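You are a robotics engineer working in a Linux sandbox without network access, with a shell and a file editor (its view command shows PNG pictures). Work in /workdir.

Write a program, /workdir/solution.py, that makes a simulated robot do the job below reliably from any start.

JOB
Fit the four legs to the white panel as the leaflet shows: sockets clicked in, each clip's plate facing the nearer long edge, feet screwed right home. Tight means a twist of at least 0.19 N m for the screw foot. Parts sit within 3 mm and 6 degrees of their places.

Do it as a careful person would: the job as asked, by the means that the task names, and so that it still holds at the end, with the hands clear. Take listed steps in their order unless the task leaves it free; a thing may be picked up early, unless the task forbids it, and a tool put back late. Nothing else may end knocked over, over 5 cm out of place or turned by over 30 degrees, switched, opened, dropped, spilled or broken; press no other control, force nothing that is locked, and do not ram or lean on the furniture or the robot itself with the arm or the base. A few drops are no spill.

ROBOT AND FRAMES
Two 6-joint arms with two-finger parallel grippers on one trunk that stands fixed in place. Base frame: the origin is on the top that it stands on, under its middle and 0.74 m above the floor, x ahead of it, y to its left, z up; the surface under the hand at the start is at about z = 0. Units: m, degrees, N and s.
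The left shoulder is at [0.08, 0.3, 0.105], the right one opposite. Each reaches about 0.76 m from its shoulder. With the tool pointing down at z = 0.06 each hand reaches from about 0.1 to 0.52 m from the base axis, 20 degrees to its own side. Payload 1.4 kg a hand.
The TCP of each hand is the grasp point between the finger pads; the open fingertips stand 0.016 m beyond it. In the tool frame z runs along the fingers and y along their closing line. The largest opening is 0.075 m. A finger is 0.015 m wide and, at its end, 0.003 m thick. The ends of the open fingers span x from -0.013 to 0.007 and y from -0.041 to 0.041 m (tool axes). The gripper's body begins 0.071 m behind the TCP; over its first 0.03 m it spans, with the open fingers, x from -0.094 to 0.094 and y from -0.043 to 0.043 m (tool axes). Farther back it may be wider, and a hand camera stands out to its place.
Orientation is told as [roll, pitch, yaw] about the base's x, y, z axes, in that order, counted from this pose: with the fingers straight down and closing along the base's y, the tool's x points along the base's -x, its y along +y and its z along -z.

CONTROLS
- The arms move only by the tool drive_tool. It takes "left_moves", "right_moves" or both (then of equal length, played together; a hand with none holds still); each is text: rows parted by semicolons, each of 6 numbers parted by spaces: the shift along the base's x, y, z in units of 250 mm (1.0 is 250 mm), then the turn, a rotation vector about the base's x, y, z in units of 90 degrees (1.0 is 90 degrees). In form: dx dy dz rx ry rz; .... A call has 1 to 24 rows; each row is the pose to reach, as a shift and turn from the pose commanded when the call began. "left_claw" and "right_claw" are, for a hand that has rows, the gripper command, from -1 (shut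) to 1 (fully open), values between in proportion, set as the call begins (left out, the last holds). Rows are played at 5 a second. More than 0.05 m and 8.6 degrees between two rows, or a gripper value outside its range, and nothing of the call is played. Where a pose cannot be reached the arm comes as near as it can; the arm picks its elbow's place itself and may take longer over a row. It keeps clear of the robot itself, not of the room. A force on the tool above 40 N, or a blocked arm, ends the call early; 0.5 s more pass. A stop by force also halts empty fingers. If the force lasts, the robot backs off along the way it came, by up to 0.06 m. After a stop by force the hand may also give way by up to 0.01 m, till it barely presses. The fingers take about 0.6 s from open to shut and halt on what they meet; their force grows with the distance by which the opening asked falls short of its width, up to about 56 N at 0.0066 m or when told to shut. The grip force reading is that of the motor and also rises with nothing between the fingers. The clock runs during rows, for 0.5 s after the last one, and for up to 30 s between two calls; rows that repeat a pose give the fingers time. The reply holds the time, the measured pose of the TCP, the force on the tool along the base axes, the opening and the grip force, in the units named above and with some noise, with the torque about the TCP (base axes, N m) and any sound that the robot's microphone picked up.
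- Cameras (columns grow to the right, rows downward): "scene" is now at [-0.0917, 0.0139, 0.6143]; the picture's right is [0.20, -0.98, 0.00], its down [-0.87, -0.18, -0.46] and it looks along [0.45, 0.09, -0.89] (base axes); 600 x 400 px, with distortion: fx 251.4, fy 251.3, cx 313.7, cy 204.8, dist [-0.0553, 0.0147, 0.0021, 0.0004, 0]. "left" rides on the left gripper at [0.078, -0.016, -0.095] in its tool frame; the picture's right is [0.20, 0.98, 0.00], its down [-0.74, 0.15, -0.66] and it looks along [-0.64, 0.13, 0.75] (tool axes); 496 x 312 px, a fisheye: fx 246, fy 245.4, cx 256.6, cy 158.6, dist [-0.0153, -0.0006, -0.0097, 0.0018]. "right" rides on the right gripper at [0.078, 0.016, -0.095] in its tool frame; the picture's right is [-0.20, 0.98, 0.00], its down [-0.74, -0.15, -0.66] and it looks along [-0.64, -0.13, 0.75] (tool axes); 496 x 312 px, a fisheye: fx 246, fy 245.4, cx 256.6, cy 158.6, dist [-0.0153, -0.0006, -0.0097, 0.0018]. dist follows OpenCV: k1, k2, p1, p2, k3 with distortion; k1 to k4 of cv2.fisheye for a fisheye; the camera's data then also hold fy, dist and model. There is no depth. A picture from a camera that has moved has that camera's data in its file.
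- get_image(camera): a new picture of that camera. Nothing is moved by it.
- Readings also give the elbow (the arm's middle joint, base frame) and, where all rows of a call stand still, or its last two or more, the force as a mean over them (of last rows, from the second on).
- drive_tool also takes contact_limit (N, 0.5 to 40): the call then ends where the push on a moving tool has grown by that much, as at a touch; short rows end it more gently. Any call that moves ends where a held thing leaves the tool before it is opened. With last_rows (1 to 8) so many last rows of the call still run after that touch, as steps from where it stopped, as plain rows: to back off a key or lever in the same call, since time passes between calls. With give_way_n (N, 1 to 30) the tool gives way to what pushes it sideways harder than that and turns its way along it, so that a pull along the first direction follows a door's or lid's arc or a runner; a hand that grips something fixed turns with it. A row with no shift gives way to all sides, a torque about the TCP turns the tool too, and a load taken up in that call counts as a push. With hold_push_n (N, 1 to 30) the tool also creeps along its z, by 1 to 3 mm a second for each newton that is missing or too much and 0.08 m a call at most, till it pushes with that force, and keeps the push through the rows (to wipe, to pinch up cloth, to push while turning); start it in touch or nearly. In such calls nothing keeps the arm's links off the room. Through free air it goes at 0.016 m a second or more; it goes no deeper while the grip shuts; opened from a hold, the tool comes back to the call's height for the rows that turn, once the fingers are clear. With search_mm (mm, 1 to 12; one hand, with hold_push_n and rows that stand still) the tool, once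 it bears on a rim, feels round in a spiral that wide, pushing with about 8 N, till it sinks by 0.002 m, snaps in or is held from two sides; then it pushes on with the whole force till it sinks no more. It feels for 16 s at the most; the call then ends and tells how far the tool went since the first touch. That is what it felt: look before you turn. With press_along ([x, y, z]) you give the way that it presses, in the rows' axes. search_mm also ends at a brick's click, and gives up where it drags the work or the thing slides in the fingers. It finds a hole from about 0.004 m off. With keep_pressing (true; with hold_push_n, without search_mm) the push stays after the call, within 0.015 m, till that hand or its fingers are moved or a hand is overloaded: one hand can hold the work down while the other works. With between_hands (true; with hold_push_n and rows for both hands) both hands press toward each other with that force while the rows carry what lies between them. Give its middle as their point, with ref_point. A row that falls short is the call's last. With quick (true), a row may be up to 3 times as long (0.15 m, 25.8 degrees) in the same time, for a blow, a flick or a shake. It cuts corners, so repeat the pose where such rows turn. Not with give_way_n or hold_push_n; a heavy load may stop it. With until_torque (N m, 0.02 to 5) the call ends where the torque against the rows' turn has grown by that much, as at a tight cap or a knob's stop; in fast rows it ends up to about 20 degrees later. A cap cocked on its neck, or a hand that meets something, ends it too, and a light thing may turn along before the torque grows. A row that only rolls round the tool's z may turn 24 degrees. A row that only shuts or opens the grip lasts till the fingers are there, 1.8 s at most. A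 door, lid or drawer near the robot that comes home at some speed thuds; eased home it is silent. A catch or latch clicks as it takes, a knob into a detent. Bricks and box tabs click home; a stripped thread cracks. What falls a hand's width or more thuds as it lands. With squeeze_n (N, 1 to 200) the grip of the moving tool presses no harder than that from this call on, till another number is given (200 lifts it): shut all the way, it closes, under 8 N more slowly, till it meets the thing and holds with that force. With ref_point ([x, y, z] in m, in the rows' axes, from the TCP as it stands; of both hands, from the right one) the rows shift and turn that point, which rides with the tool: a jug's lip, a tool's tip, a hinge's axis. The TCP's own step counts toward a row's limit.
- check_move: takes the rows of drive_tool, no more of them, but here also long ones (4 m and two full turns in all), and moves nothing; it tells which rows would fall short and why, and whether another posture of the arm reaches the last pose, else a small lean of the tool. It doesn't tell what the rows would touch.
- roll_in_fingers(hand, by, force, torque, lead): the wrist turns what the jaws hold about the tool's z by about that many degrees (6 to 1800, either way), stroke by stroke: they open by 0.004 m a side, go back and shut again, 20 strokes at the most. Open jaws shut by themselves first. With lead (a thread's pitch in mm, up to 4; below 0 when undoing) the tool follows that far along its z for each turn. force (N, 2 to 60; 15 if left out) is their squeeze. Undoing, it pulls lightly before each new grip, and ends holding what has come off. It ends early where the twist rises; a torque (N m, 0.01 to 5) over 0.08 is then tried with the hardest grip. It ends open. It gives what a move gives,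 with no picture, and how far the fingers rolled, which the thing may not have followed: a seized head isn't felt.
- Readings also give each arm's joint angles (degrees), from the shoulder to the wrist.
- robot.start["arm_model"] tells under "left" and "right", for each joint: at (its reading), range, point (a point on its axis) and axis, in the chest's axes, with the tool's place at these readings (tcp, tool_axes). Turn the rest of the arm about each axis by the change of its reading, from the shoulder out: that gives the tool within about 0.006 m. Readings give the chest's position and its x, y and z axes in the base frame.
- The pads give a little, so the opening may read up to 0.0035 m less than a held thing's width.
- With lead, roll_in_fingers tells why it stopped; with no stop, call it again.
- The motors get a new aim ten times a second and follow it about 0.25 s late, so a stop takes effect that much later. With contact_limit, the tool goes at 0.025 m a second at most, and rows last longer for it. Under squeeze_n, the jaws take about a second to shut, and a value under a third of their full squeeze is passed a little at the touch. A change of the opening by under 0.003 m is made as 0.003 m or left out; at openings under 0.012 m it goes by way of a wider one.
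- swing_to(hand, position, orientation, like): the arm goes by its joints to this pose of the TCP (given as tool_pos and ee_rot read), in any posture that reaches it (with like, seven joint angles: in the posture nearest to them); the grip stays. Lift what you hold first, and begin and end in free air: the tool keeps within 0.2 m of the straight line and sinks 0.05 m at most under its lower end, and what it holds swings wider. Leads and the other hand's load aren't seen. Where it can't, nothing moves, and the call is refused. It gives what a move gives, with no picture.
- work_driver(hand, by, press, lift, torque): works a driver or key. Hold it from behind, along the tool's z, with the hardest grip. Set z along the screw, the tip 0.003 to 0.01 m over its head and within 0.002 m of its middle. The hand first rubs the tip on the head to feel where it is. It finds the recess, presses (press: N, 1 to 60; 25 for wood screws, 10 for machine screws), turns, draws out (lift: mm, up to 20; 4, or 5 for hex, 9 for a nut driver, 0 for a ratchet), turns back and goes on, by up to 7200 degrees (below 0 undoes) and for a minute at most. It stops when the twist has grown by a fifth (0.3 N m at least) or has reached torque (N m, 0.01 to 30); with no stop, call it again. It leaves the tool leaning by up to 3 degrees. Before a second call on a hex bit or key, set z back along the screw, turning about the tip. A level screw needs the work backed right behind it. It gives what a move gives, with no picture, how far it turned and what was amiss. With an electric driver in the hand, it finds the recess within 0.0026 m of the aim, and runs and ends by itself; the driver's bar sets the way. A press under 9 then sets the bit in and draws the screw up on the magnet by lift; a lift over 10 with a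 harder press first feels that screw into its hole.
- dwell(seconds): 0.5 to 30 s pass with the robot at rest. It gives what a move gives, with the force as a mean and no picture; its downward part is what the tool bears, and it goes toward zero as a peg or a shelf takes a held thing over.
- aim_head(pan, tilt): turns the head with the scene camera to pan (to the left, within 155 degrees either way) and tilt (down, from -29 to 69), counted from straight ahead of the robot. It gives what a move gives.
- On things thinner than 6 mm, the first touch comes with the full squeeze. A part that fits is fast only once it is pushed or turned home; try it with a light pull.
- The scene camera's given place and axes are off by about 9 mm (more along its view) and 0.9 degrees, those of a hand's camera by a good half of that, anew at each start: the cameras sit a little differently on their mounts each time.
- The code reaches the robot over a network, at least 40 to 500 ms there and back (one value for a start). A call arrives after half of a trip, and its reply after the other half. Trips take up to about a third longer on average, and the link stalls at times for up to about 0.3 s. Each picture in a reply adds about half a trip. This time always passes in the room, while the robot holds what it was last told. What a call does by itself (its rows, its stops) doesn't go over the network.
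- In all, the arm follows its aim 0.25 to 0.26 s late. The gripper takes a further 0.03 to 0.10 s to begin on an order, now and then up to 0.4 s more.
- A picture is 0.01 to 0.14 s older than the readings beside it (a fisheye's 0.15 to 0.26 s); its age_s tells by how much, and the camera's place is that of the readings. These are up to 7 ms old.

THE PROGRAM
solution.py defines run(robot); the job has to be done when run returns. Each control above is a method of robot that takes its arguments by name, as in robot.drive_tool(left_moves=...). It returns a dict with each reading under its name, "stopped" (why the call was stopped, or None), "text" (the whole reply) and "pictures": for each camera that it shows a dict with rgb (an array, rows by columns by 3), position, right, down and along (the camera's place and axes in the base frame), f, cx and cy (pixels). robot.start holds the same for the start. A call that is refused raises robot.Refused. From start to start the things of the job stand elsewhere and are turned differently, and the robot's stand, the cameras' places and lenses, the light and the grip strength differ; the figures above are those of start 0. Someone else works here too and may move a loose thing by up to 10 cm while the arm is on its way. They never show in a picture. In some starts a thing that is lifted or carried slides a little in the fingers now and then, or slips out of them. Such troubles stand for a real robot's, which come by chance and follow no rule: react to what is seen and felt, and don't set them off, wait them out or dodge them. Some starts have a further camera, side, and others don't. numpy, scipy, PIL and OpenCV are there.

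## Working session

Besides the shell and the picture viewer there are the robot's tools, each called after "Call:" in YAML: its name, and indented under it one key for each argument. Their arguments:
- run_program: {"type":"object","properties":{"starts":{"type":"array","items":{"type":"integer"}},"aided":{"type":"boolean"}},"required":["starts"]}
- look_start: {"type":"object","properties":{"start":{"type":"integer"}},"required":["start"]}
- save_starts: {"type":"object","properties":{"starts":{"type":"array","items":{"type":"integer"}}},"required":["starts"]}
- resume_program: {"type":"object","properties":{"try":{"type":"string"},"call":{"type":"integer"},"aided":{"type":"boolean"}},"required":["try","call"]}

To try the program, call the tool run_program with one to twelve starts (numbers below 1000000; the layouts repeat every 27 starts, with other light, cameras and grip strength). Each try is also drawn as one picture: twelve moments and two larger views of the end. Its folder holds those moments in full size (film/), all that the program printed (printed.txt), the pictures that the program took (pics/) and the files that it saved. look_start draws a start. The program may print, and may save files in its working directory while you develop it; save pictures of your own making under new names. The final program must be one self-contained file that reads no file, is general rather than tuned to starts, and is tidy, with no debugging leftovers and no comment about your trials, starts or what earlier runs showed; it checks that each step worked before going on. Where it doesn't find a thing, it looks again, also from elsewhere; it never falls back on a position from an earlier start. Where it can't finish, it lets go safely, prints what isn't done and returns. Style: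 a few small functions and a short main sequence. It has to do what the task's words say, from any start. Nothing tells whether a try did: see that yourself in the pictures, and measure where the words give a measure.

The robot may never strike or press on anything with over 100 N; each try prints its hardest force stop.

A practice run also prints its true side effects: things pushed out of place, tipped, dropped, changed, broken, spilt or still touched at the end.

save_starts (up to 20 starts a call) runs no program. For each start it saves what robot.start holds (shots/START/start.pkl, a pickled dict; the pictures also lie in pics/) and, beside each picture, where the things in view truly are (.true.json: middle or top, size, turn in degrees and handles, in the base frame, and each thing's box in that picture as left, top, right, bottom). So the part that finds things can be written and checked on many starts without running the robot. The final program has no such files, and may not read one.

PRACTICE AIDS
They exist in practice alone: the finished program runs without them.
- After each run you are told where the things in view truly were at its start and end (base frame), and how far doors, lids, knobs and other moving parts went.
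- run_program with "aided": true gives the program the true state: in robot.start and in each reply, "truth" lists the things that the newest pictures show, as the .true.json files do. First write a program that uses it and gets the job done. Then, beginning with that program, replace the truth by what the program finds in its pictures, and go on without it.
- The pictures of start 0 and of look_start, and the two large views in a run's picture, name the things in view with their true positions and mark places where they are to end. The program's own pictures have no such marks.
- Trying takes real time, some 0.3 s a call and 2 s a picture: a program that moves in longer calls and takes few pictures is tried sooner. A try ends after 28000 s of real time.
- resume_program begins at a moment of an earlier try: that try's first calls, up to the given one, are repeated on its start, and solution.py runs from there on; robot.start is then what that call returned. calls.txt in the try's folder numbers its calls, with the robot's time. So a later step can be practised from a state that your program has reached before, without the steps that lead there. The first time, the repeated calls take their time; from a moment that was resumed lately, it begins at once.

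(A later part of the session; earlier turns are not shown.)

```bash
cd /workdir; cat src/y_main.py src/l_fit.py src/j_plan.py
```

```text
# ---------------------------------------------------------------- the job

def free_hands(bench):
    """After a mishap: lifts the hands, and sets down what they hold."""
    for arm in bench.arms:
        if arm.held and holds(arm, arm.held.kind):
            arm.push(0)
            kind, ends = arm.held.kind, held_end(arm) - apply(bench.panel, HOLES)
            on_leg = norm(ends[:, :2]).min() < 0.03
            arm.slide_to(shift(z=max(SEAT[kind] + ENTRY[kind] + OVER - ends[0, 2], 0) if on_leg else 0.01) @ arm.tool)
            set_down(bench, arm, free_spots(bench, kind) + [arm.held.origin])
        elif abs(arm.aim - mirrored(arm, PARKED)).max() > 1:
            arm.follow([arm.joints], 0.01)
            arm.grip(min(arm.width + 0.018, OPEN) if arm.width < 0.048 else OPEN)
            arm.held = None
            arm.slide_to(shift(z=0.03) @ arm.tool)


def attempt(bench, step, *what):
    """Does a step; where it goes wrong, the table is looked over and it is begun anew."""
    for tries in range(6):
        try:
            if tries or bench.fixed is UNSEEN:
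                free_hands(bench)
                bench.survey()
                CHECK(bench)
            return step(bench, *what)
        except (Failed, bench.robot.Refused) as trouble:
            DEBUG('FAILED', trouble)
            if tries == 5:
                raise


def build_legs(bench):
    for kind in KINDS:
        while bench.lacking(kind):
            attempt(bench, add_part, kind)
            CHECK(bench)
            for leg, parts in enumerate(bench.legs):
                if 'foot' in parts and leg not in bench.finished:
                    attempt(bench, screw_home, leg)
                    CHECK(bench)


def give_up(bench, trouble):
    print('Not finished: %s.' % trouble)
    for leg, parts in enumerate(bench.legs):
        if leg not in bench.finished:
            print('Leg %d lacks:' % (leg + 1), ', '.join([kind for kind in KINDS if kind not in parts] + ['screwing home']))
    with contextlib.suppress(Failed, bench.robot.Refused):
        free_hands(bench)
        bench.park()


def run(robot):
    robot = Spy(robot)  # DEBUG
    bench = Bench(robot)
    try:
        bench.calibrate()
        build_legs(bench)
        bench.park()
        print('All four legs are fitted.')
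    except (Failed, robot.Refused) as trouble:
        give_up(bench, trouble)


# ---------------------------------------------------------------- fitting a part

UNDER = {'tube': 'socket', 'clip': 'tube', 'foot': 'tube'}
CAPTURE = {'socket': 0.0012, 'tube': 0.0013, 'clip': 0.0007, 'foot': 0.0016}  # how far off a part still goes in
SPOTS = lattice(*[np.linspace(-0.009, 0.009, 61)] * 2, [0])


def find_fitted(views, parts, kind, freedom, yaws=(0,)):
    """Refines the pose of one of a leg's parts, with those that hide it ruled out."""
    views = [copy.copy(view) for view in views]
    for view in views:
        view.free, view.mingled = view.free.copy(), ['clip']
        for other in parts.values():
            if other.kind != kind and (other.kind, kind) not in (('socket', 'clip'), ('tube', 'foot')):
                other.hide_in(view, 0.025 * (kind == 'clip' and other.kind == 'tube'))
    return best(refine(views, kind, parts[kind].pose @ turn(z=yaw), freedom) for yaw in yaws)


def mouth_shift(bench, view, kind, leg):
    """How far from its expected place the view shows what the part goes into."""
    if kind == 'socket':
        expected, mouth = bench.panel, HOLES[leg]
        pose, score = refine([view], 'panel', expected, [0.002] * 3 + [0.4] * 3)
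    else:
        expected, mouth = bench.hole(leg) @ shift(z=SEAT[UNDER[kind]]), [0, 0, HEIGHT[UNDER[kind]]]
        pose, score = find_fitted([view], bench.legs[leg], UNDER[kind], [0.0015] * 3 + [0.5 if kind == 'tube' else 1.5] * 2 + [0])
        DEBUG('  under', TRUE(Part(UNDER[kind], pose), True))
    DEBUG('  mouth', score, MM((apply(pose, [mouth]) - apply(expected, [mouth]))[0]))
    return (apply(pose, [mouth]) - apply(expected, [mouth]))[0] * (score > 0.25)


def held_end(arm):
    return place(arm.tool @ arm.held.pose)


def click_in(arm, mouth):
    """Presses the socket down harder and harder, unless it stands on the rim; tells whether it clicked home."""
    clicks = arm.clicks
    for force in 10, 18, 24, 30, PUSH, PUSH + 3:
        pushed = arm.push(force)
        DEBUG('    push', force, MM(held_end(arm) - mouth), arm.force)
        if arm.clicks > clicks or not pushed or force > 10 and held_end(arm)[2] > mouth[2] - 0.002:
            break
    arm.push(force / 2)
    arm.push(3)
    return arm.clicks > clicks


def hop(arm, mouth, hover):
    """Lowers the held part from just above a mouth; tells whether it went in."""
    tool = mouth @ inv(arm.held.pose)
    arm.slide_to(shift(z=hover) @ tool, 0.008)
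    arm.settle(shift(z=hover) @ tool, 0.0006, 3)
    if arm.held.kind != 'socket':
        return arm.slide_to(shift(z=-0.01) @ tool, 0.003)
    arm.slide_to(shift(z=-0.005) @ tool, 0.003)
    return click_in(arm, place(mouth))


def feel_in(bench, arm, leg, seat):
    """Gets the held part past the mouth. Where it lands on the rim, it is tried at the spot that is then the
    likeliest, with a new look now and then. Gives the seat as it was felt."""
    kind, untried = arm.held.kind, np.ones(len(SPOTS))
    mouth = shift(z=ENTRY[kind]) @ seat
    for _ in range(8):
        seen, hover = mouth_shift(bench, look_at_load(arm), kind, leg), 0.005
        for _ in range(4):
            odds = untried / (1 + (norm((SPOTS - seen)[:, :2]) / 0.002) ** 2) ** 2
            spot = SPOTS[ndimage.gaussian_filter(odds.reshape(61, 61), 2.5).argmax()] + seen * [0, 0, 1]
            went, landed = hop(arm, shift(*spot) @ mouth, hover), held_end(arm) - place(mouth)
            DEBUG('   hop', MM(spot)[:2], went, MM(landed), arm.force)
            if went:
                return shift(*landed[:2], seen[2]) @ seat
            for tried, weight in (landed, 0.9), (spot, 0.4):
                untried *= 1 - weight * np.exp(-(norm((SPOTS - tried)[:, :2]) / CAPTURE[kind]) ** 4)
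            hover = np.clip(landed[2] - seen[2] + 0.0035, 0.002, 0.012)
            arm.push(0)
        arm.slide_to(shift(z=0.012) @ arm.tool, 0.008)
        arm.slide_to(shift(z=OVER) @ mouth @ inv(arm.held.pose))
        untried **= 0.75
    raise Failed('a %s does not go into its place' % kind)


def lower(arm, tool):
    """Slides the held part down to its seat, easing off where it binds; gives the distance that is left."""
    for _ in range(3):
        if arm.slide_to(shift(z=0.003) @ tool, 0.008):
            arm.slide_to(shift(z=-0.003) @ tool, 0.003)
            break
        DEBUG('  binds', MM(place(arm.tool) - place(tool)), arm.force)
        arm.push(0)
        tool = shift(*(place(arm.tool) - place(tool))[:2]) @ tool
    DEBUG('  seated', MM(place(arm.tool) - place(tool)), arm.force)
    return place(arm.tool)[2] - place(tool)[2]


def fit(bench, arm, leg):
    """Puts the held part onto a leg, and checks that it stays there."""
    kind = arm.held.kind
    seat = carry_over(bench, arm, [seat_of(bench, kind, leg)], ENTRY[kind] + OVER, PUSH * DOWN * (kind == 'socket'))
    tool = feel_in(bench, arm, leg, seat) @ inv(arm.held.pose)
    short = 0 if kind == 'socket' else lower(arm, tool)
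    if short > (0.05 if kind == 'clip' else 0.005):  # a clip that is let go slides down the rest of its tube
        raise Failed('a %s sticks on the way to its place' % kind)
    let_go(arm, ENTRY[kind] + OVER - short)
    parts = dict(bench.legs[leg], **{kind: Part(kind, seat)})
    if kind != 'clip':  # a clip shows better from the side, when its foot is screwed in
        view = arm.look()
        pose, score = find_fitted([view], parts, kind, [0.0015] * 3 + [1, 1, 0])
        DEBUG('  fitted', score, MM(place(pose) - place(seat)), turn_between(seat, pose).round(1), TRUE(Part(kind, pose), True))
        KEEP('fitted%d' % leg, [view], parts[kind])
        if score < 0.3:
            raise Failed('a %s has not stayed in its place' % kind)
    bench.legs[leg] = parts


def add_part(bench, kind):
    """Gets a part to a leg, setting it down on the way where one grasp will not do."""
    for _ in range(3):
        arm, part, put, leg, spot = next_move(bench, kind)
        pick(bench, arm, part, put)
        if spot is None:
            return fit(bench, arm, leg)
        set_down(bench, arm, [spot])
    raise Failed('no %s can be got to its place' % kind)


# ---------------------------------------------------------------- choosing what to move

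KINDS = ('socket', 'tube', 'clip', 'foot')
SEAT = {'socket': -0.0125, 'tube': 0.005, 'clip': 0.0275, 'foot': 0.0865}  # a part's lower end over the panel
ENTRY = {'socket': 0.0125, 'tube': 0.0225, 'clip': 0.0725, 'foot': 0.0135}  # how far it slides to get there
CLIP_LEAD = 7  # screwing the foot home turns the clip back by about so many degrees
OVER = 0.035
PUSH = 33
BETWEEN_ARMS = lattice([0.11, 0.13], np.arange(-0.14, 0.15, 0.02), [0])


def seat_of(bench, kind, leg):
    return bench.hole(leg) @ shift(z=SEAT[kind]) @ turn(z=CLIP_LEAD)


def seat_risks(bench, arm, kind, leg):
    return grasp_risks(arm, kind, seat_of(bench, kind, leg), bench.blocks(arm), ENTRY[kind] + OVER, 0, PUSH * DOWN * (kind == 'socket'))


def eye_before(arm, tool):
    return place(backed(tool, BACK) @ arm.mount)


def pick_risks(bench, arm, part):
    """The risk of each grasp of a loose part. The camera should see it, and not from where a grasp went wrong."""
    blocks, eyes = bench.blocks(arm, part), eye_before(arm, part.pose @ grasps(part.kind))
    sight = gaps(np.linspace(np.broadcast_to(part.middle, eyes.shape), eyes, 8)[1:], blocks).min(0)
    risk = grasp_risks(arm, part.kind, part.pose, blocks) + 3 * np.clip(1 - sight / 0.015, 0, 1)
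    return risk + sum(4 * np.exp(-(norm(eyes - eye) / 0.05) ** 2) for eye in bench.shunned)


def free_spots(bench, kind):
    """Poses at which a part can be set down to be grasped anew."""
    spots, columns = [], [[x, y, 1, *rest] for x, y, _, *rest in bench.blocks(bench.arms[0])]
    for places, most in (BETWEEN_ARMS, 3), (np.reshape(bench.vacated[kind], (-1, 3)), 6):
        room = gaps(places + [0, 0, 0.2], columns)
        for spot in places[np.argsort(abs(places[:, 1]) / 10 - room.clip(None, 0.07))]:
            if len(spots) < most and gaps(spot + [0, 0, 0.2], columns) > 0.04 and all(norm(spot - other) > 0.05 for other in spots):
                spots.append(spot)
    return [shift(*spot) @ turn(z=yaw) for spot in spots for yaw in (range(0, 360, 30) if kind == 'clip' else [0])]


def next_move(bench, kind):
    """The safest way to get a part to a leg that lacks it: the arm, the part, the risks of putting it down,
    and either the leg or a spot where it has to be set down on the way."""
    parts = [part for part in bench.loose if part.kind == kind]
    picks = {(arm, part): pick_risks(bench, arm, part) for arm in bench.arms for part in parts}
    seats = [(arm, leg, seat_risks(bench, arm, kind, leg)) for arm in bench.arms for leg in bench.lacking(kind)]
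    moves = [(paired(kind, picks[arm, part], put).min(), arm, part, put, leg, None) for arm, leg, put in seats for part in parts]
    if all(move[0] > 5 for move in moves):
        for spot in free_spots(bench, kind):
            there = {arm: grasp_risks(arm, kind, spot, bench.blocks(arm)) for arm in bench.arms}
            onward = 3 + min(paired(kind, there[arm], put).min() for arm, _, put in seats)
            moves += [(paired(kind, pick, there[arm]).min() + onward, arm, part, there[arm], None, spot)
                      for (arm, part), pick in picks.items()]
    risk, *move = min(moves, key=lambda move: move[0], default=[np.inf])
    if risk == np.inf:
        raise Failed('no %s can be got to its place' % kind)
    DEBUG('move', kind, 'leg', move[3], 'risk', risk, move[0].side, move[1].middle, 'direct' if move[4] is None else place(move[4]))
    return move
```

```bash
cd /workdir; cat src/k_carry.py src/i_bench.py src/h_survey.py src/g_grasp.py
```

```text
# ---------------------------------------------------------------- picking up and putting down

def best_grasp(bench, arm, part, put, stay):
    """The tool's pose for a grasp that also suits putting the part down; stay favours the hand's present turn."""
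    tools = (part.pose @ grasps(part.kind)).reshape(-1, 4, 4)
    risk = paired(part.kind, pick_risks(bench, arm, part), put).ravel()
    risk += stay * norm(turn_between(arm.tool, tools))
    if risk.min() == np.inf:
        raise Failed('a %s cannot be grasped' % part.kind)
    DEBUG('  grasp lean', LEANS[risk.argmin() // len(SPINS)], 'risk', risk.min(), arm.readings_for(tools[risk.argmin()]).round())
    return tools[risk.argmin()]


@contextlib.contextmanager
def trying_grasp(bench, arm, tool):
    """A grasp at which something goes wrong is shunned from then on."""
    bench.shunned.append(eye_before(arm, tool))
    yield
    bench.shunned.pop()


def find_again(views, part, last_seen):
    """A part's pose and score in close views. It is taken to lie as surveyed unless they clearly show otherwise."""
    pose, score = refine(views, part.kind, part.pose, [0.002] * 3 + loose_turns(part.kind, part.pose), (3, 2))
    return best([(pose, score + 0.07), find_part(views, part.kind, part.middle), find_part(views, part.kind, last_seen, 0.005)])


def home_in(bench, arm, part, put):
    """Nears a part in stages, finding it anew at each; gives the tool's pose for the grasp."""
    tool, surveyed, views = best_grasp(bench, arm, part, put, 0), copy.copy(part), []
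    for back in BACK, 0.04, 0.03:
        with trying_grasp(bench, arm, tool):
            bench.travel(arm, arm.readings_for(backed(tool, back)))
            views.append(arm.look())
            for other in bench.parts(but=part):
                other.hide_in(views[-1])
            pose, score = find_again(views, surveyed, part.middle)
            DEBUG('  look', score, TRUE(Part(part.kind, pose), True))
            if score < LEAST_SCORE[part.kind]:
                KEEP('lost', views, part)
                raise Failed('a %s is no longer where it was' % part.kind)
        part.pose = pose
        tool = best_grasp(bench, arm, part, put, 0.05 * len(views))
    KEEP('pick', views, part)
    return tool


def holds(arm, kind):
    return abs(arm.width - GRIP_WIDTH[kind]) < 0.004


def squared(pose):
    """A part's pose in the tool's frame, once the pads have brought its axis midway between them."""
    pose = turn(*np.degrees(np.cross(pose[:3, 2], pose[:3, 2] * [1, 0, 1]))) @ pose
    return shift(y=-pose[1, 3]) @ pose


def close_on(bench, arm, kind, tool):
    """Slides the open fingers round a part and shuts them. A rack that they meet is remembered."""
    if not (arm.slide_to(backed(tool, 0.03)) and arm.slide_to(tool, 0.01)):
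        x, y, z = min(apply(arm.tool, finger_balls(arm.width)[:, :3]), key=lambda point: point[2])
        if abs(z - RACK_TOP) < 0.007:
            bench.fixed.append(block(x, y, RACK_TOP, radius=0.008))
        DEBUG('  met', x, y, z, arm.force)
        raise Failed('the fingers met something at a %s' % kind)
    arm.settle(tool, 0.001)
    before = MM(place(arm.tool) - place(tool))  # DEBUG
    arm.grip(0, 25 if kind == 'clip' else 200)
    DEBUG('  shut', before, MM(place(arm.tool) - place(tool)), MM(arm.width))
    if not holds(arm, kind):
        raise Failed('the fingers missed a %s' % kind)


def pick(bench, arm, part, put):
    bench.park(but=arm)
    arm.grip(opening(part.kind))
    tool = home_in(bench, arm, part, put)
    with trying_grasp(bench, arm, tool):
        close_on(bench, arm, part.kind, tool)
    bench.loose.remove(part)
    if part.pose[2, 2] > np.cos(np.radians(4)):
        bench.vacated[part.kind].append(place(part.pose))
    arm.held = Part(part.kind, squared(inv(arm.tool) @ part.pose), part.pose)
    arm.slide_to(shift(z=LIFT) @ arm.tool, 0.016)
    look_at_load(arm)


def find_load(view, tool, held):
    """The pose of a held part, which may have slid or swung between the pads."""
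    kind, steps = held.kind, np.linspace(-0.008, 0.008, 17)
    slides, guesses = lattice(steps, [0], steps) @ tool[:3, :3].T, []
    for swing in range(-9, 10, 3):
        pose = tool @ shift(z=0.008) @ turn(y=swing) @ shift(z=-0.008) @ held.pose
        scores = contrast([view], kind, pose, slides, 1) - 0.02 * (norm(slides) / 0.005) ** 2 - 0.01 * (swing / 5) ** 2
        guesses.append((scores.max(), shift(*slides[scores.argmax()]) @ pose))
    poses = [tool @ held.pose] + [pose for _, pose in sorted(guesses, key=lambda guess: -guess[0])[:3]]
    kept, *moved = (refine([view], kind, pose, [0.002] * 3 + [2, 2, 2 * (kind == 'clip')], (2, 2, 1.5)) for pose in poses)
    DEBUG('  fits', kept[1], best(moved)[1])
    return (best(moved) if best(moved)[1] > kept[1] + 0.06 else kept)[0]


def look_at_load(arm):
    """Finds how the held part sits in the fingers; gives the view with that part ruled out."""
    kind = arm.held.kind
    view = arm.look(whole=kind == 'clip')
    if not holds(arm, kind):
        raise Failed('a %s slipped from the fingers' % kind)
    view.mingled = [kind]
    pose = find_load(view, arm.tool, arm.held)
    DEBUG('  load', MM(place(inv(view.tool) @ pose) - place(arm.held.pose)), turn_between(arm.held.pose, inv(view.tool) @ pose).round(1), MM(arm.width), TRUE(Part(kind, pose), True))
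    KEEP('load', [view], Part(kind, view.tool @ arm.held.pose))
    arm.held.pose = inv(arm.tool) @ pose
    arm.hide_in(view)
    Part(kind, pose).hide_in(view)
    return view


def carry_over(bench, arm, targets, height, force=NO_FORCE):
    """Carries the held part to a height over the handiest of some poses; gives that pose, spun as suits the arm."""
    kind = arm.held.kind
    poses = np.concatenate([target @ turn(z=SPINS[:1] if kind == 'clip' else SPINS) for target in targets])
    tools = poses @ inv(arm.held.pose)
    risk = risks(arm, [tools, shift(z=height) @ tools], bench.blocks(arm), opening(kind), force, slack=2)
    goal = arm.readings_for(shift(z=height) @ tools[risk.argmin()])
    DEBUG('  carry risk', risk.min(), goal.round())
    if risk.min() == np.inf:
        raise Failed('a %s cannot be put down as it is held' % kind)
    bench.travel(arm, goal)
    return poses[risk.argmin()]


def let_go(arm, lift):
    """Opens the fingers and lifts the hand; gives the part as it was left."""
    arm.push(0)
    part = Part(arm.held.kind, arm.tool @ arm.held.pose)
    arm.grip(opening(part.kind))
    arm.held, tool = None, arm.tool
    arm.slide_to(shift(z=0.012) @ tool, 0.007)
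    arm.slide_to(shift(z=lift) @ tool, 0.02)
    return part


def set_down(bench, arm, spots):
    spot = carry_over(bench, arm, spots, LIFT)
    look_at_load(arm)
    tool = spot @ inv(arm.held.pose)
    if arm.slide_to(shift(z=0.008) @ tool):
        arm.slide_to(shift(z=-0.004) @ tool, 0.003)
    DEBUG('  down', MM(place(arm.tool) - place(tool)), arm.force)
    if place(arm.tool)[2] - place(tool)[2] > 0.012:
        bench.fixed.append(block(*place(spot)[:2], RACK_TOP, radius=0.008))
        raise Failed('a %s cannot be set down' % arm.held.kind)
    bench.loose.append(let_go(arm, LIFT))


# ---------------------------------------------------------------- what is known of the table

UNSEEN = [block(0.3, 0.1, 0.1, 1, 1), block(0.8, 0.1, 0.28, 0.33, 0.45)]  # room for things not yet looked at
NEAR_LOOK, FAR_LOOK, PARKED = np.array([[0, -20, 100, 84, 0, 90], [0, 0, 85, 70, 0, -90], [50, -20, 100, 80, 0, 0]])
SWEEPS = {'left': (range(-85, 141, 25), range(100, -51, -25)), 'right': (range(-70, 81, 25), range(50, -51, -25))}


def mirrored(arm, joints):
    """A posture of the left arm, for either arm."""
    return joints * [arm.sign, 1, 1, 1, arm.sign, arm.sign]


class Bench:
    """The arms and the things around them. While one arm works, the other is parked."""

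    def __init__(self, robot):
        self.robot = robot
        self.arms = [Arm(robot, side) for side in SHOULDERS]
        self.panel, self.fixed, self.surveys = None, UNSEEN, 0
        self.loose, self.legs, self.finished = [], [{} for _ in HOLES], []
        self.vacated = {kind: [] for kind in KINDS}  # where parts stood upright before they were taken
        self.shunned = []  # the camera's places at grasps that went wrong
        self.thread_left = [THREAD for _ in HOLES]  # degrees until each foot is down; None once it is tight

    def hole(self, leg):
        """The pose of a leg's hole, with x toward the nearer long edge."""
        return self.panel @ shift(*HOLES[leg]) @ turn(z=180 * (HOLES[leg, 0] < 0))

    def parts(self, but=None):
        return [part for parts in [self.loose, *map(dict.values, self.legs)] for part in parts if part is not but]

    def lacking(self, kind):
        return [leg for leg, parts in enumerate(self.legs) if kind not in parts]

    def blocks(self, arm, but=None):
        other_arm = block(0.1, -0.38 * arm.sign, 0.6, 0.05, 0.1, 0.08)
        return self.fixed + [other_arm] + [each for part in self.parts(but) for each in part.blocks()]

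    def travel(self, arm, goal):
        load = None if arm.held is None else arm.held.balls()
        if not arm.follow(plan_way(arm, goal, self.blocks(arm) + [RACKS], load)):
            raise Failed('the %s arm was stopped on its way' % arm.side)

    def park(self, but=None):
        for arm in self.arms:
            if arm is not but and abs(arm.aim - mirrored(arm, PARKED)).max() > 1:
                self.travel(arm, mirrored(arm, PARKED))

    def views_from(self, arm, postures):
        self.park(but=arm)
        arm.grip(OPEN)
        views = []
        for joints in postures:
            self.travel(arm, joints)
            views.append(arm.look())
        return views

    def calibrate(self):
        """Finds the panel and calibrates both arms on it."""
        for arm in self.arms:
            arm.follow([arm.joints + [0, -15, 15, -10, 0, 0]])
        self.park()
        random = np.random.default_rng(1)
        for pan, tilt in (15, 58), (0, 50), (35, 62), (15, 45):
            rough = find_panel(head_view(self.robot, pan, tilt))
            if rough is not None:
                views = {arm: self.views_from(arm, calibration_postures(arm, rough, self.blocks(arm), arm.look(), random))
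                         for arm in self.arms}
                self.panel = calibrate(views, rough)
            if self.panel is not None:
                return
        raise Failed('the panel is not to be found')

    def survey(self):
        """Looks over the whole table for the loose parts, each time from other places."""
        views, aside = [], self.surveys * 10 % 25
        self.surveys += 1
        for arm in self.arms:
            postures = np.array([mirrored(arm, look + [swing - aside, 0, 0, 0, 0, 0])
                                 for look, swings in zip((NEAR_LOOK, FAR_LOOK), SWEEPS[arm.side]) for swing in swings])
            views += self.views_from(arm, postures[clearance(arm, postures, self.blocks(arm)) > 0.02])
        SURVEYED(self, views)
        if self.fixed is UNSEEN:
            self.fixed = panel_blocks(self.panel) + find_leaflet(views, self.panel)
        self.loose = loose_parts(views, self.fixed, [kind for kind in KINDS for _ in self.lacking(kind)])
        DEBUG('survey', *['%s %s' % (part.kind, TRUE(part)) for part in self.loose], sep='\n   ')


# ---------------------------------------------------------------- surveying the table

TABLE = (MAP[..., 0] > -0.08) & (MAP[..., 0] < 0.56) & (MAP[..., 1] > -0.56) & (MAP[..., 1] < 0.86)


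def colours(view, z):
    """Maps of the cells at height z that the view shows as wood, as black, as grey and as white."""
    rgb, seen = from_above(view, z)
    blue, red = (rgb[..., BLUE] + 4) / (rgb[..., RED] + 4), rgb[..., RED]
    blue = blue / np.percentile(blue[seen & TABLE], 25)
    red = red / np.median(red[seen & TABLE & (blue < 1.15)])
    black = red < 0.42 + 0.6 * np.clip(blue - 1, 0, 0.3)
    wood = ~black & (blue < 1.25)
    grey = ~black & (blue > 1.55) & (red < 1.1)
    return np.float32([wood, black, grey, ~wood & ~black & ~grey]) * seen


def oblong(half, middle=(0, 0), yaw=0):
    """How far the cells of a filter lie outside an oblong."""
    cells = np.c_[lattice(*[np.arange(-65, 66) * CELL] * 2), np.zeros(131 ** 2)]
    return (abs(apply(turn(z=-yaw), cells)[:, :2] - middle) - half).max(1).reshape(131, 131)


def find_leaflet(views, panel):
    """The leaning leaflet as obstacles, found by its lower edge."""
    wood, *others = sum(colours(view, 0) for view in views)
    paper = (sum(others) - wood) / (sum(others) + wood + 1)
    paper[gaps(map_points(0.01), panel_blocks(panel)).reshape(paper.shape) < 0] = 0
    fits = []
    for yaw in range(-30, 31, 2):
        beyond = oblong((0.02, 0.21), (0.02, 0), yaw)
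        inside, around = beyond < 0, (beyond > 0) & (oblong((0.03, 0.25), (0, 0), yaw) < 0)
        score = cv2.filter2D(paper, -1, inside / inside.sum() - around / around.sum(), borderType=cv2.BORDER_CONSTANT)
        score[MAP[..., 0] < panel[0, 3] + PANEL_HALF[0]] = 0
        fits.append((score.max(), yaw, *MAP.reshape(-1, 2)[score.argmax()]))
    score, yaw, x, y = max(fits)
    DEBUG('leaflet', score, yaw, place(shift(x, y) @ turn(z=yaw) @ shift(0.0965)))
    if score < 0.5:
        raise Failed('the leaflet is not to be seen')
    return [block(*place(shift(x, y) @ turn(z=yaw) @ shift(0.15 + z / 2))[:2], z + 0.055, 0.155, 0.215, yaw=yaw)
            for z in np.arange(0, 0.25, 0.055)]


def panel_blocks(panel):
    yaw = yaw_of(panel)
    clamps = apply(panel, [[0, side * (PANEL_HALF[1] + 0.014), 0] for side in (-1, 1)])
    return [block(*place(panel), *PANEL_HALF, yaw=yaw)] + [block(x, y, *size, yaw=yaw) for x, y, _ in clamps
                                                           for size in ((0.024, 0.013, 0.026), (0.031, 0.008, 0.008))]


def peaks(share, least, open_cells):
    """The places where a map has its highest values."""
    share = share * open_cells
    tops = (share == ndimage.maximum_filter(share, 13)) & (share > least)
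    return MAP[tops][np.argsort(-share[tops])]


def best_views(views, point):
    """The three views that show most of a point's surroundings from nearest."""
    def worth(view):
        return view.shows(view.project(circle(0.025) + point)).mean() ** 2 / norm(place(view.pose) - point)

    return sorted(views, key=worth)[-3:]


def likely_parts(views, fixed):
    """Parts fitted to the black and the grey patches that lie clear of the fixed things, each with its score."""
    open_cells = TABLE & (gaps(map_points(0.01), fixed + STANDS).reshape(TABLE.shape) > 0.008)
    wood, black, grey, white = sum(colours(view, 0.035) for view in views)
    sites = [(kind, [*spot, z]) for kind, z in (('tube', 0.048), ('tube', 0.02), ('socket', 0.028), ('foot', 0.02)) for spot in
             peaks(cv2.GaussianBlur(black / (black + 2 * wood + white + 0.5), (0, 0), 2), 0.4, open_cells)]
    for z in 0.01, 0.01 + RACK_TOP:
        wood, black, grey, white = sum(colours(view, z + 0.003) for view in views)
        sites += [('clip', [*spot, z]) for spot in
                  peaks(cv2.GaussianBlur(grey / (grey + black + wood + white + 0.5), (0, 0), 4), 0.1, open_cells)]
    fits = [(kind, *find_part(best_views(views, middle), kind, middle, 0.02 if kind == 'clip' else 0.012)) for kind, middle in sites]
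    return [(Part(kind, pose), score) for kind, pose, score in fits if score > LEAST_SCORE[kind]]


def loose_parts(views, fixed, wanted):
    """Shares the wanted kinds out among the things that the views show, since some kinds look much alike."""
    things = {}
    for part, score in sorted(likely_parts(views, fixed), key=lambda fit: -fit[1]):
        thing = next((other for other in things if gaps(part.middle * [1, 1, 0] + [0, 0, 0.015], other.blocks()) < 0.01), part)
        things.setdefault(thing, {}).setdefault(part.kind, (part, score))
    fits = [[thing.get(kind, (None, 0)) for kind in wanted] for thing in things.values()]
    scores = np.reshape([score for row in fits for _, score in row], (len(fits), len(wanted)))
    for r, c in zip(*linear_sum_assignment(-scores)):  # DEBUG
        if fits[r][c][0]: DEBUG('site', wanted[c], fits[r][c][1], {k: round(float(v[1]), 2) for k, v in list(things.values())[r].items()}, TRUE(fits[r][c][0]))  # DEBUG
    return [fits[row][column][0] for row, column in zip(*linear_sum_assignment(-scores)) if scores[row, column]]


# ---------------------------------------------------------------- choosing a grasp

GRIP_WIDTH = {'socket': 0.039, 'tube': 0.032, 'clip': 0.041, 'foot': 0.051}
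TIP_HEIGHT = {'socket': 0.023, 'tube': 0.075, 'clip': 0.006, 'foot': 0.028}  # of the fingertips on the part
LEANS = np.arange(-45, 66, 5)
SPINS = np.arange(0, 360, 10)
LIFT = 0.045
BACK = 0.05
BEHIND_POLE = -105  # the left arm's swing from which the camera's pole is in its way
NO_FORCE, DOWN = np.array([[0, 0, 0], [0, 0, -1]])


class Part:
    def __init__(self, kind, pose, origin=None):
        self.kind, self.pose, self.origin = kind, pose, origin

    @property
    def middle(self):
        return place(self.pose @ shift(z=HEIGHT[self.kind] / 2))

    def blocks(self):
        if self.kind == 'clip':
            x, y, top = place(self.pose @ shift(0.028, 0, 0.018))
            return [block(x, y, top, 0.002, 0.022, yaw=yaw_of(self.pose)),
                    block(*place(self.pose @ shift(z=0.018)), radius=0.021)]
        lean = np.hypot(*self.pose[:2, 2])
        return [block(*place(self.pose @ shift(z=z)) + [0, 0, lean * radius], radius=radius)
                for (_, low), (radius, high), *_ in PROFILES[self.kind] for z in np.arange(high, low, -0.02 / (lean + 0.01))]

    def balls(self):
        ends = apply(self.pose, [[0, 0, min(0.016, HEIGHT[self.kind] / 2)], [0, 0, HEIGHT[self.kind] - 0.012]])
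        return balls(*ends, {'clip': 0.034, 'tube': 0.018}.get(self.kind, 0.028), 5)

    def hide_in(self, view, lowest=0):
        for piece in PROFILES[self.kind]:
            view.hide(apply(self.pose, np.vstack([circle(radius, max(z, lowest)) for radius, z in piece])))
        if self.kind == 'clip':
            view.hide(apply(self.pose, box([0.026, 0.03], [-0.022, 0.022], [0, 0.018])))


def grasps(kind):
    """Poses of the tool in a part's frame, by lean and by spin about its axis."""
    leans, spins = LEANS[:, None], SPINS[None]
    deeper = np.where(kind == 'tube', 0.01, 0.) + 0 * leans
    on_axis = shift(-0.002 + 0.004 * (leans < 0), 0, deeper - 0.015)
    return turn(z=spins) @ shift(z=TIP_HEIGHT[kind] + deeper) @ turn(y=-leans) @ FINGERS_DOWN @ on_axis


def opening(kind):
    return min(GRIP_WIDTH[kind] + 0.018, OPEN)


def backed(tool, by):
    return tool @ shift(z=-by)


def risks(arm, tools, blocks, width, force=NO_FORCE, slack=0):
    """How awkward it is to pass through each list of tool poses, and push at the first; inf where it cannot be done.
    Slack takes so many degrees and millimetres off the margins."""
    joints = arm.readings_for(np.stack(tools))
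    able = joint_room(joints).min(0) > 3 - slack
    risk = np.full(able.shape, np.inf)
    if able.any():
        joints = joints[:, able]
        pressing = joints[0] + arm.lead(joints[0], place(tools[0][able]), force)
        room = np.minimum(joint_room(joints).min(0), joint_room(pressing) + 2)
        free = np.minimum(clearance(arm, joints, blocks, width).min(0), self_gap(arm, pressing, width - 0.018))
        awkward = (joints[0, :, 4] / 50) ** 2 + (joints[0, :, 5] / 100) ** 2 + (np.ptp(joints, axis=0).max(1) / 40) ** 4
        awkward += 2 * (gravity_load(joints[0])[:, 1] < 0.5) + (norm(pressing - joints[0]) / 20) ** 2
        awkward += ((strain(pressing - joints[0]) - 1).clip(0) / 0.13) ** 2
        awkward += 8 * np.exp(-free / 0.004) + 4 * np.exp(-room / 5) + 3 * (arm.sign * joints[0, :, 0] < BEHIND_POLE)
        risk[able] = np.where((free > -0.001 * (1 + slack)) & (room > 3 - slack), awkward, np.inf)
    return risk


def grasp_risks(arm, kind, pose, blocks, lift=LIFT, back=BACK, force=NO_FORCE):
    """The risk of each grasp of a part at a pose, with the ways straight up and straight back from there."""
    tools = pose @ grasps(kind)
    aside = abs((SPINS + 90) % 180 - 90) * (kind == 'clip')  # the fingers must miss both a clip's plate and its gap
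    risk = np.full(tools.shape[:2], np.inf)
    tools = tools[:, aside <= 20]
    way = [tools, shift(z=lift / 2) @ tools, shift(z=lift) @ tools] + [backed(tools, back / k) for k in (1, 2) if back]
    risk[:, aside <= 20] = risks(arm, way, blocks, opening(kind), force)
    lowest = apply(pose @ grasps(kind), finger_balls(opening(kind))[:, :3])[..., 2].min(-1)
    dip = min(RACK_TOP, place(pose @ shift(z=TIP_HEIGHT[kind]))[2]) - lowest  # a low finger may meet a rack
    return risk + (aside / 25) ** 2 + ((LEANS[:, None] - 15) / 35) ** 2 + (dip.clip(0) / 0.006) ** 2


def paired(kind, pick, put):
    """The risks of picking a part up and putting it down; a round part may be put down at any spin."""
    return pick + (put if kind == 'clip' else put.min(1, keepdims=True))
```

```bash
cd /workdir; cat lg.sh; ./lg.sh 055_start372 1700 2260 'hop|push|way' 200 | head -90
```

```text
#!/bin/bash
# lg.sh run_start from to
awk -v a=$2 -v b=$3 '/^[0-9]/{c=$1} c>=a&&c<=b' runs/$1/log.txt | grep -v "${4:-^   \| site \| grasp lean}" | cut -c1-${5:-170}
1711    tighten 0.24 32.8 [ -0.4   6.1   6.5 -10.1   0.3   2.2] 0.2427 [0.22 0.25 0.25 0.2  0.21 0.33] [-5.7  0.3 33.9] [ 2.2  0.2 -4.8] c -5/5 f 41/8 s -163/2 t -41/8 z 0.115 rel 82
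1712    pressed [ 0.6 -0.3 32.3]
1720   clip 0.4753 -6.184 [0.3 2.  1.1] c -5/0 f 39/0 s -163/0 t -42/0 z 0.114 rel 81
1727    turn -3.092 5.5 -0.13 [ 2.3 -0.1 10.2] c -6/0 f 44/4 s -163/0 t -37/4 z 0.115 rel 81
1728    pressed [-0.7 -0.4 29.3]
1736   clip 0.4116 -7.744 [0.7 0.6 1.4] c -6/0 f 46/0 s -163/0 t -36/0 z 0.114 rel 82
1744    turn -3.872 5.9 -0.1218 [1.1 0.4 7.7] c -6/0 f 53/4 s -163/0 t -29/4 z 0.115 rel 82
1745    pressed [-0.5  0.5 29.7]
1753   clip 0.413 -6.388 [0.8 0.7 1. ] c -6/0 f 53/0 s -163/0 t -28/0 z 0.114 rel 81
1760    turn -3.194 6.3 -0.1746 [ 2.   1.  10.8] c -1/0 f 58/5 s -163/0 t -23/5 z 0.115 rel 81
1761    pressed [-0.2  0.5 31.3]
1769   clip 0.4705 -1.807 [1.1 0.9 1. ] c -1/0 f 59/0 s -163/0 t -22/0 z 0.114 rel 81
1774 CHECKPOINT
1774 move foot leg 0 risk 0.9543 right [0.2079 0.0306 0.0233] direct
1776   grasp lean 35 risk 0.9543 [ 64.   0. 127.  20. -10. -15.]
1779   look 0.6247 [0.206 0.03  0.022] tilt 2 | ok off [16 -2  2] tilt 0 yaw -75
1779   grasp lean 35 risk 1.331 [ 64.   3. 124.  25. -11. -15.]
1782   look 0.6329 [0.207 0.03  0.022] tilt 3 | ok off [16 -2  3] tilt 0 yaw -75
1782   grasp lean 35 risk 1.209 [ 63.   3. 123.  26. -11. -15.]
1785   look 0.6174 [0.207 0.03  0.022] tilt 3 | ok off [17 -2  3] tilt 0 yaw -75
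1785   grasp lean 35 risk 1.165 [ 63.   3. 123.  25. -11. -15.]
1792   shut [ 0.4  0.5 -0.4] [ 0.6  0.9 -0.1] 50.2
1797   fits 0.4709 0.4993
1797   load [-2.3 -0.4  2.5] [ 0.1 -1.4 -0.1] 50.2 [0.208 0.032 0.067] tilt 2 | ok off [17  0  2] tilt 0 yaw -75
1797   carry risk 0.1523 [53. 34. 47. 68.  2.  4.]
1800   fits 0.6561 0.6635
1800   load [-0.2 -0.1  0.1] [ 0.2 -0.1 -0.1] 49.9 [0.369 0.099 0.175] tilt 0 | ok off [19 -2  1] tilt 1 yaw -107
1800   under [0.376 0.096 0.072] tilt 2 | ok off [18 -3  0] tilt 2 yaw -131
1800   mouth 0.3993 [ 4.6 -1.1  1.7]
1814    hop [ 4.5 -1.2] True [  2.6  -1.5 -11. ] [0.2 2.2 1.9]
1817   seated [-0.8 -0.8  0.5] [1.  1.2 2.8]
1825   fitted 0.1723 [-1.8 -0.6  2. ] [ 1.6 -0.1 -0. ] [0.371 0.096 0.126] tilt 2 | ok off [12 -2  2] tilt 2 yaw -107
1825 FAILED a foot has not stayed in its place
1911 site foot 0.9319 {'foot': 0.93, 'socket': 0.46} [ 0.158 -0.37   0.024] tilt 0 | ok off [13 -4  5] tilt 0 yaw 75
1911 site foot 0.3411 {'foot': 0.34} [0.005 0.037 0.014] tilt 44 | ok off [-98  30 -49] tilt 1 yaw -105
1911 survey
   foot [ 0.158 -0.37   0.024] tilt 0 | ok off [13 -4  5] tilt 0 yaw 75
   foot [0.005 0.037 0.014] tilt 44 | ok off [-98  30 -49] tilt 1 yaw -105
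1912 CHECKPOINT
1912 move foot leg None risk 8.878 right [ 0.1582 -0.3705  0.0241] [ 0.13 -0.06  0.  ]
1913   grasp lean -10 risk 5.484 [-44. -11. 136.  69.  -3.  14.]
1916   look 1.009 [ 0.157 -0.371  0.026] tilt 0 | ok off [12 -5  7] tilt 0 yaw 75
1916   grasp lean -10 risk 5.884 [-45. -12. 136.  69.  -4.  13.]
1919   look 0.9931 [ 0.157 -0.371  0.026] tilt 0 | ok off [12 -5  7] tilt 0 yaw 75
1919   grasp lean -10 risk 6.295 [-45. -12. 136.  69.  -3.  13.]
1922   look 0.9931 [ 0.157 -0.371  0.026] tilt 0 | ok off [12 -5  7] tilt 0 yaw 75
1922   grasp lean -10 risk 6.193 [-45. -11. 136.  69.  -3.  13.]
1928   shut [ 0.2 -0.1 -0.2] [ 0.5  0.9 -0.7] 48.6
1933   fits 0.7814 0.7817
1933   load [-0.4  0.   1. ] [-0.4 -0.2 -0.1] 48.6 [ 0.159 -0.371  0.069] tilt 1 | ok off [13 -4  5] tilt 0 yaw 76
1933   carry risk 0.5774 [ 63.   9. 106.  76.  -8.  41.]
1936   fits 0.8021 0.8056
1936   load [-0.3 -0.2 -0.1] [ 0.4 -0.3  0.1] 48.6 [ 0.133 -0.061  0.066] tilt 1 | ok off [14 -1  3] tilt 2 yaw 156
1945   down [-0.8  1.4  2.2] [ 3.7  2.3 12. ]
1951 move foot leg 0 risk 0.3888 left [ 0.1283 -0.059   0.0219] direct
1953   grasp lean 25 risk 0.3888 [-77.   9. 113.  38.   4.  11.]
1956   look 0.9677 [ 0.131 -0.06   0.021] tilt 1 | ok off [16 -1  2] tilt 0 yaw 155
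1956   grasp lean 25 risk 0.4264 [-77.  10. 112.  38.   5.  11.]
1959   look 0.9477 [ 0.132 -0.061  0.02 ] tilt 1 | ok off [17 -2  1] tilt 0 yaw 155
1959   grasp lean 25 risk 0.4408 [-77.  10. 112.  38.   4.  11.]
1962   look 0.9415 [ 0.132 -0.061  0.02 ] tilt 1 | ok off [17 -2  1] tilt 0 yaw 155
1962   grasp lean 25 risk 0.4805 [-77.  10. 112.  38.   5.  11.]
1974   shut [-2.4  0.3  1.3] [-3.   0.1  1.3] 49.9
1979   fits 0.6458 0.6542
1979   load [-0.7  0.7  0.6] [-0.2  0.1  0.1] 49.9 [ 0.134 -0.061  0.066] tilt 1 | ok off [18 -3  1] tilt 0 yaw 156
1979   carry risk 0.1995 [-32.  10.  78.  72.  -0.   1.]
1982   fits 0.6082 0.6194
1982   load [-0.1  0.2  0.1] [-0.3 -0.6  0.1] 49.9 [0.373 0.096 0.172] tilt 1 | ok off [19 -3  1] tilt 1 yaw -148
1982   under [0.375 0.097 0.071] tilt 1 | ok off [18 -2 -2] tilt 2 yaw -131
1982   mouth 0.1718 [ 3.2 -0.6  0. ]
1988    hop [0. 0.] False [ 26.6 -17.   20.1] [-3.8  1.8 20.7]
1995    hop [0. 0.] False [ 25.9 -18.6  24.8] [ 0.7 -0.6 11.3]
2002    hop [0. 0.] False [ 27.6 -19.9  24.3] [ 0.7  0.7 10.9]
2009    hop [-0.9 -0.3] False [ 20.4 -16.9  24.8] [-0.4  0.  12.6]
2017   fits 0.6082 0.611
2017   load [ 0.8 -0.  -0.7] [ 0.1  2.1 -0.1] 49.9 [0.374 0.096 0.174] tilt 2 | ok off [18 -2  1] tilt 1 yaw -148
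2017   under [0.373 0.097 0.071] tilt 1 | ok off [18 -3  0] tilt 0 yaw -135
2017   mouth 0.08812 [ 0.4 -0.1  0. ]
2024    hop [0.9 0.3] False [ 23.3 -16.2  21.1] [-3.   2.4 18.9]
2030    hop [ 0.3 -1.5] False [ 23.5 -18.6  24.9] [0.4 0.1 7.7]
2036    hop [-0.6  1.5] False [ 23.2 -12.8  25.2] [ 0.5 -1.2 10.2]
2043    hop [-1.5 -0.3] False [ 20.4 -16.1  25.2] [-0.8  1.1 10.6]
2051   fits 0.6239 0.6285
2051   load [ 0.4 -0.4 -0.3] [ 0.6  0.7 -0.3] 49.9 [0.374 0.097 0.175] tilt 1 | ok off [18 -3  1] tilt 1 yaw -147
2051   under [0.372 0.098 0.069] tilt 2 | ok off [17 -2 -2] tilt 0 yaw -137
2051   mouth 0.1015 [-1.4  0.5 -1.4]
2056    hop [1.2 0.3] False [ 20.2 -12.6  24.6] [-3.1  3.1 16.7]
2062    hop [ 0.  -1.5] False [ 25.  -16.8  24.8] [ 0.8  0.  10.1]
2069    hop [-0.3  1.5] False [ 22.9 -15.   24.6] [ 0.1  0.5 10. ]
2076    hop [-1.8  0. ] False [ 23.4 -19.2  24.5] [ 0.6 -0.5 10.8]
```

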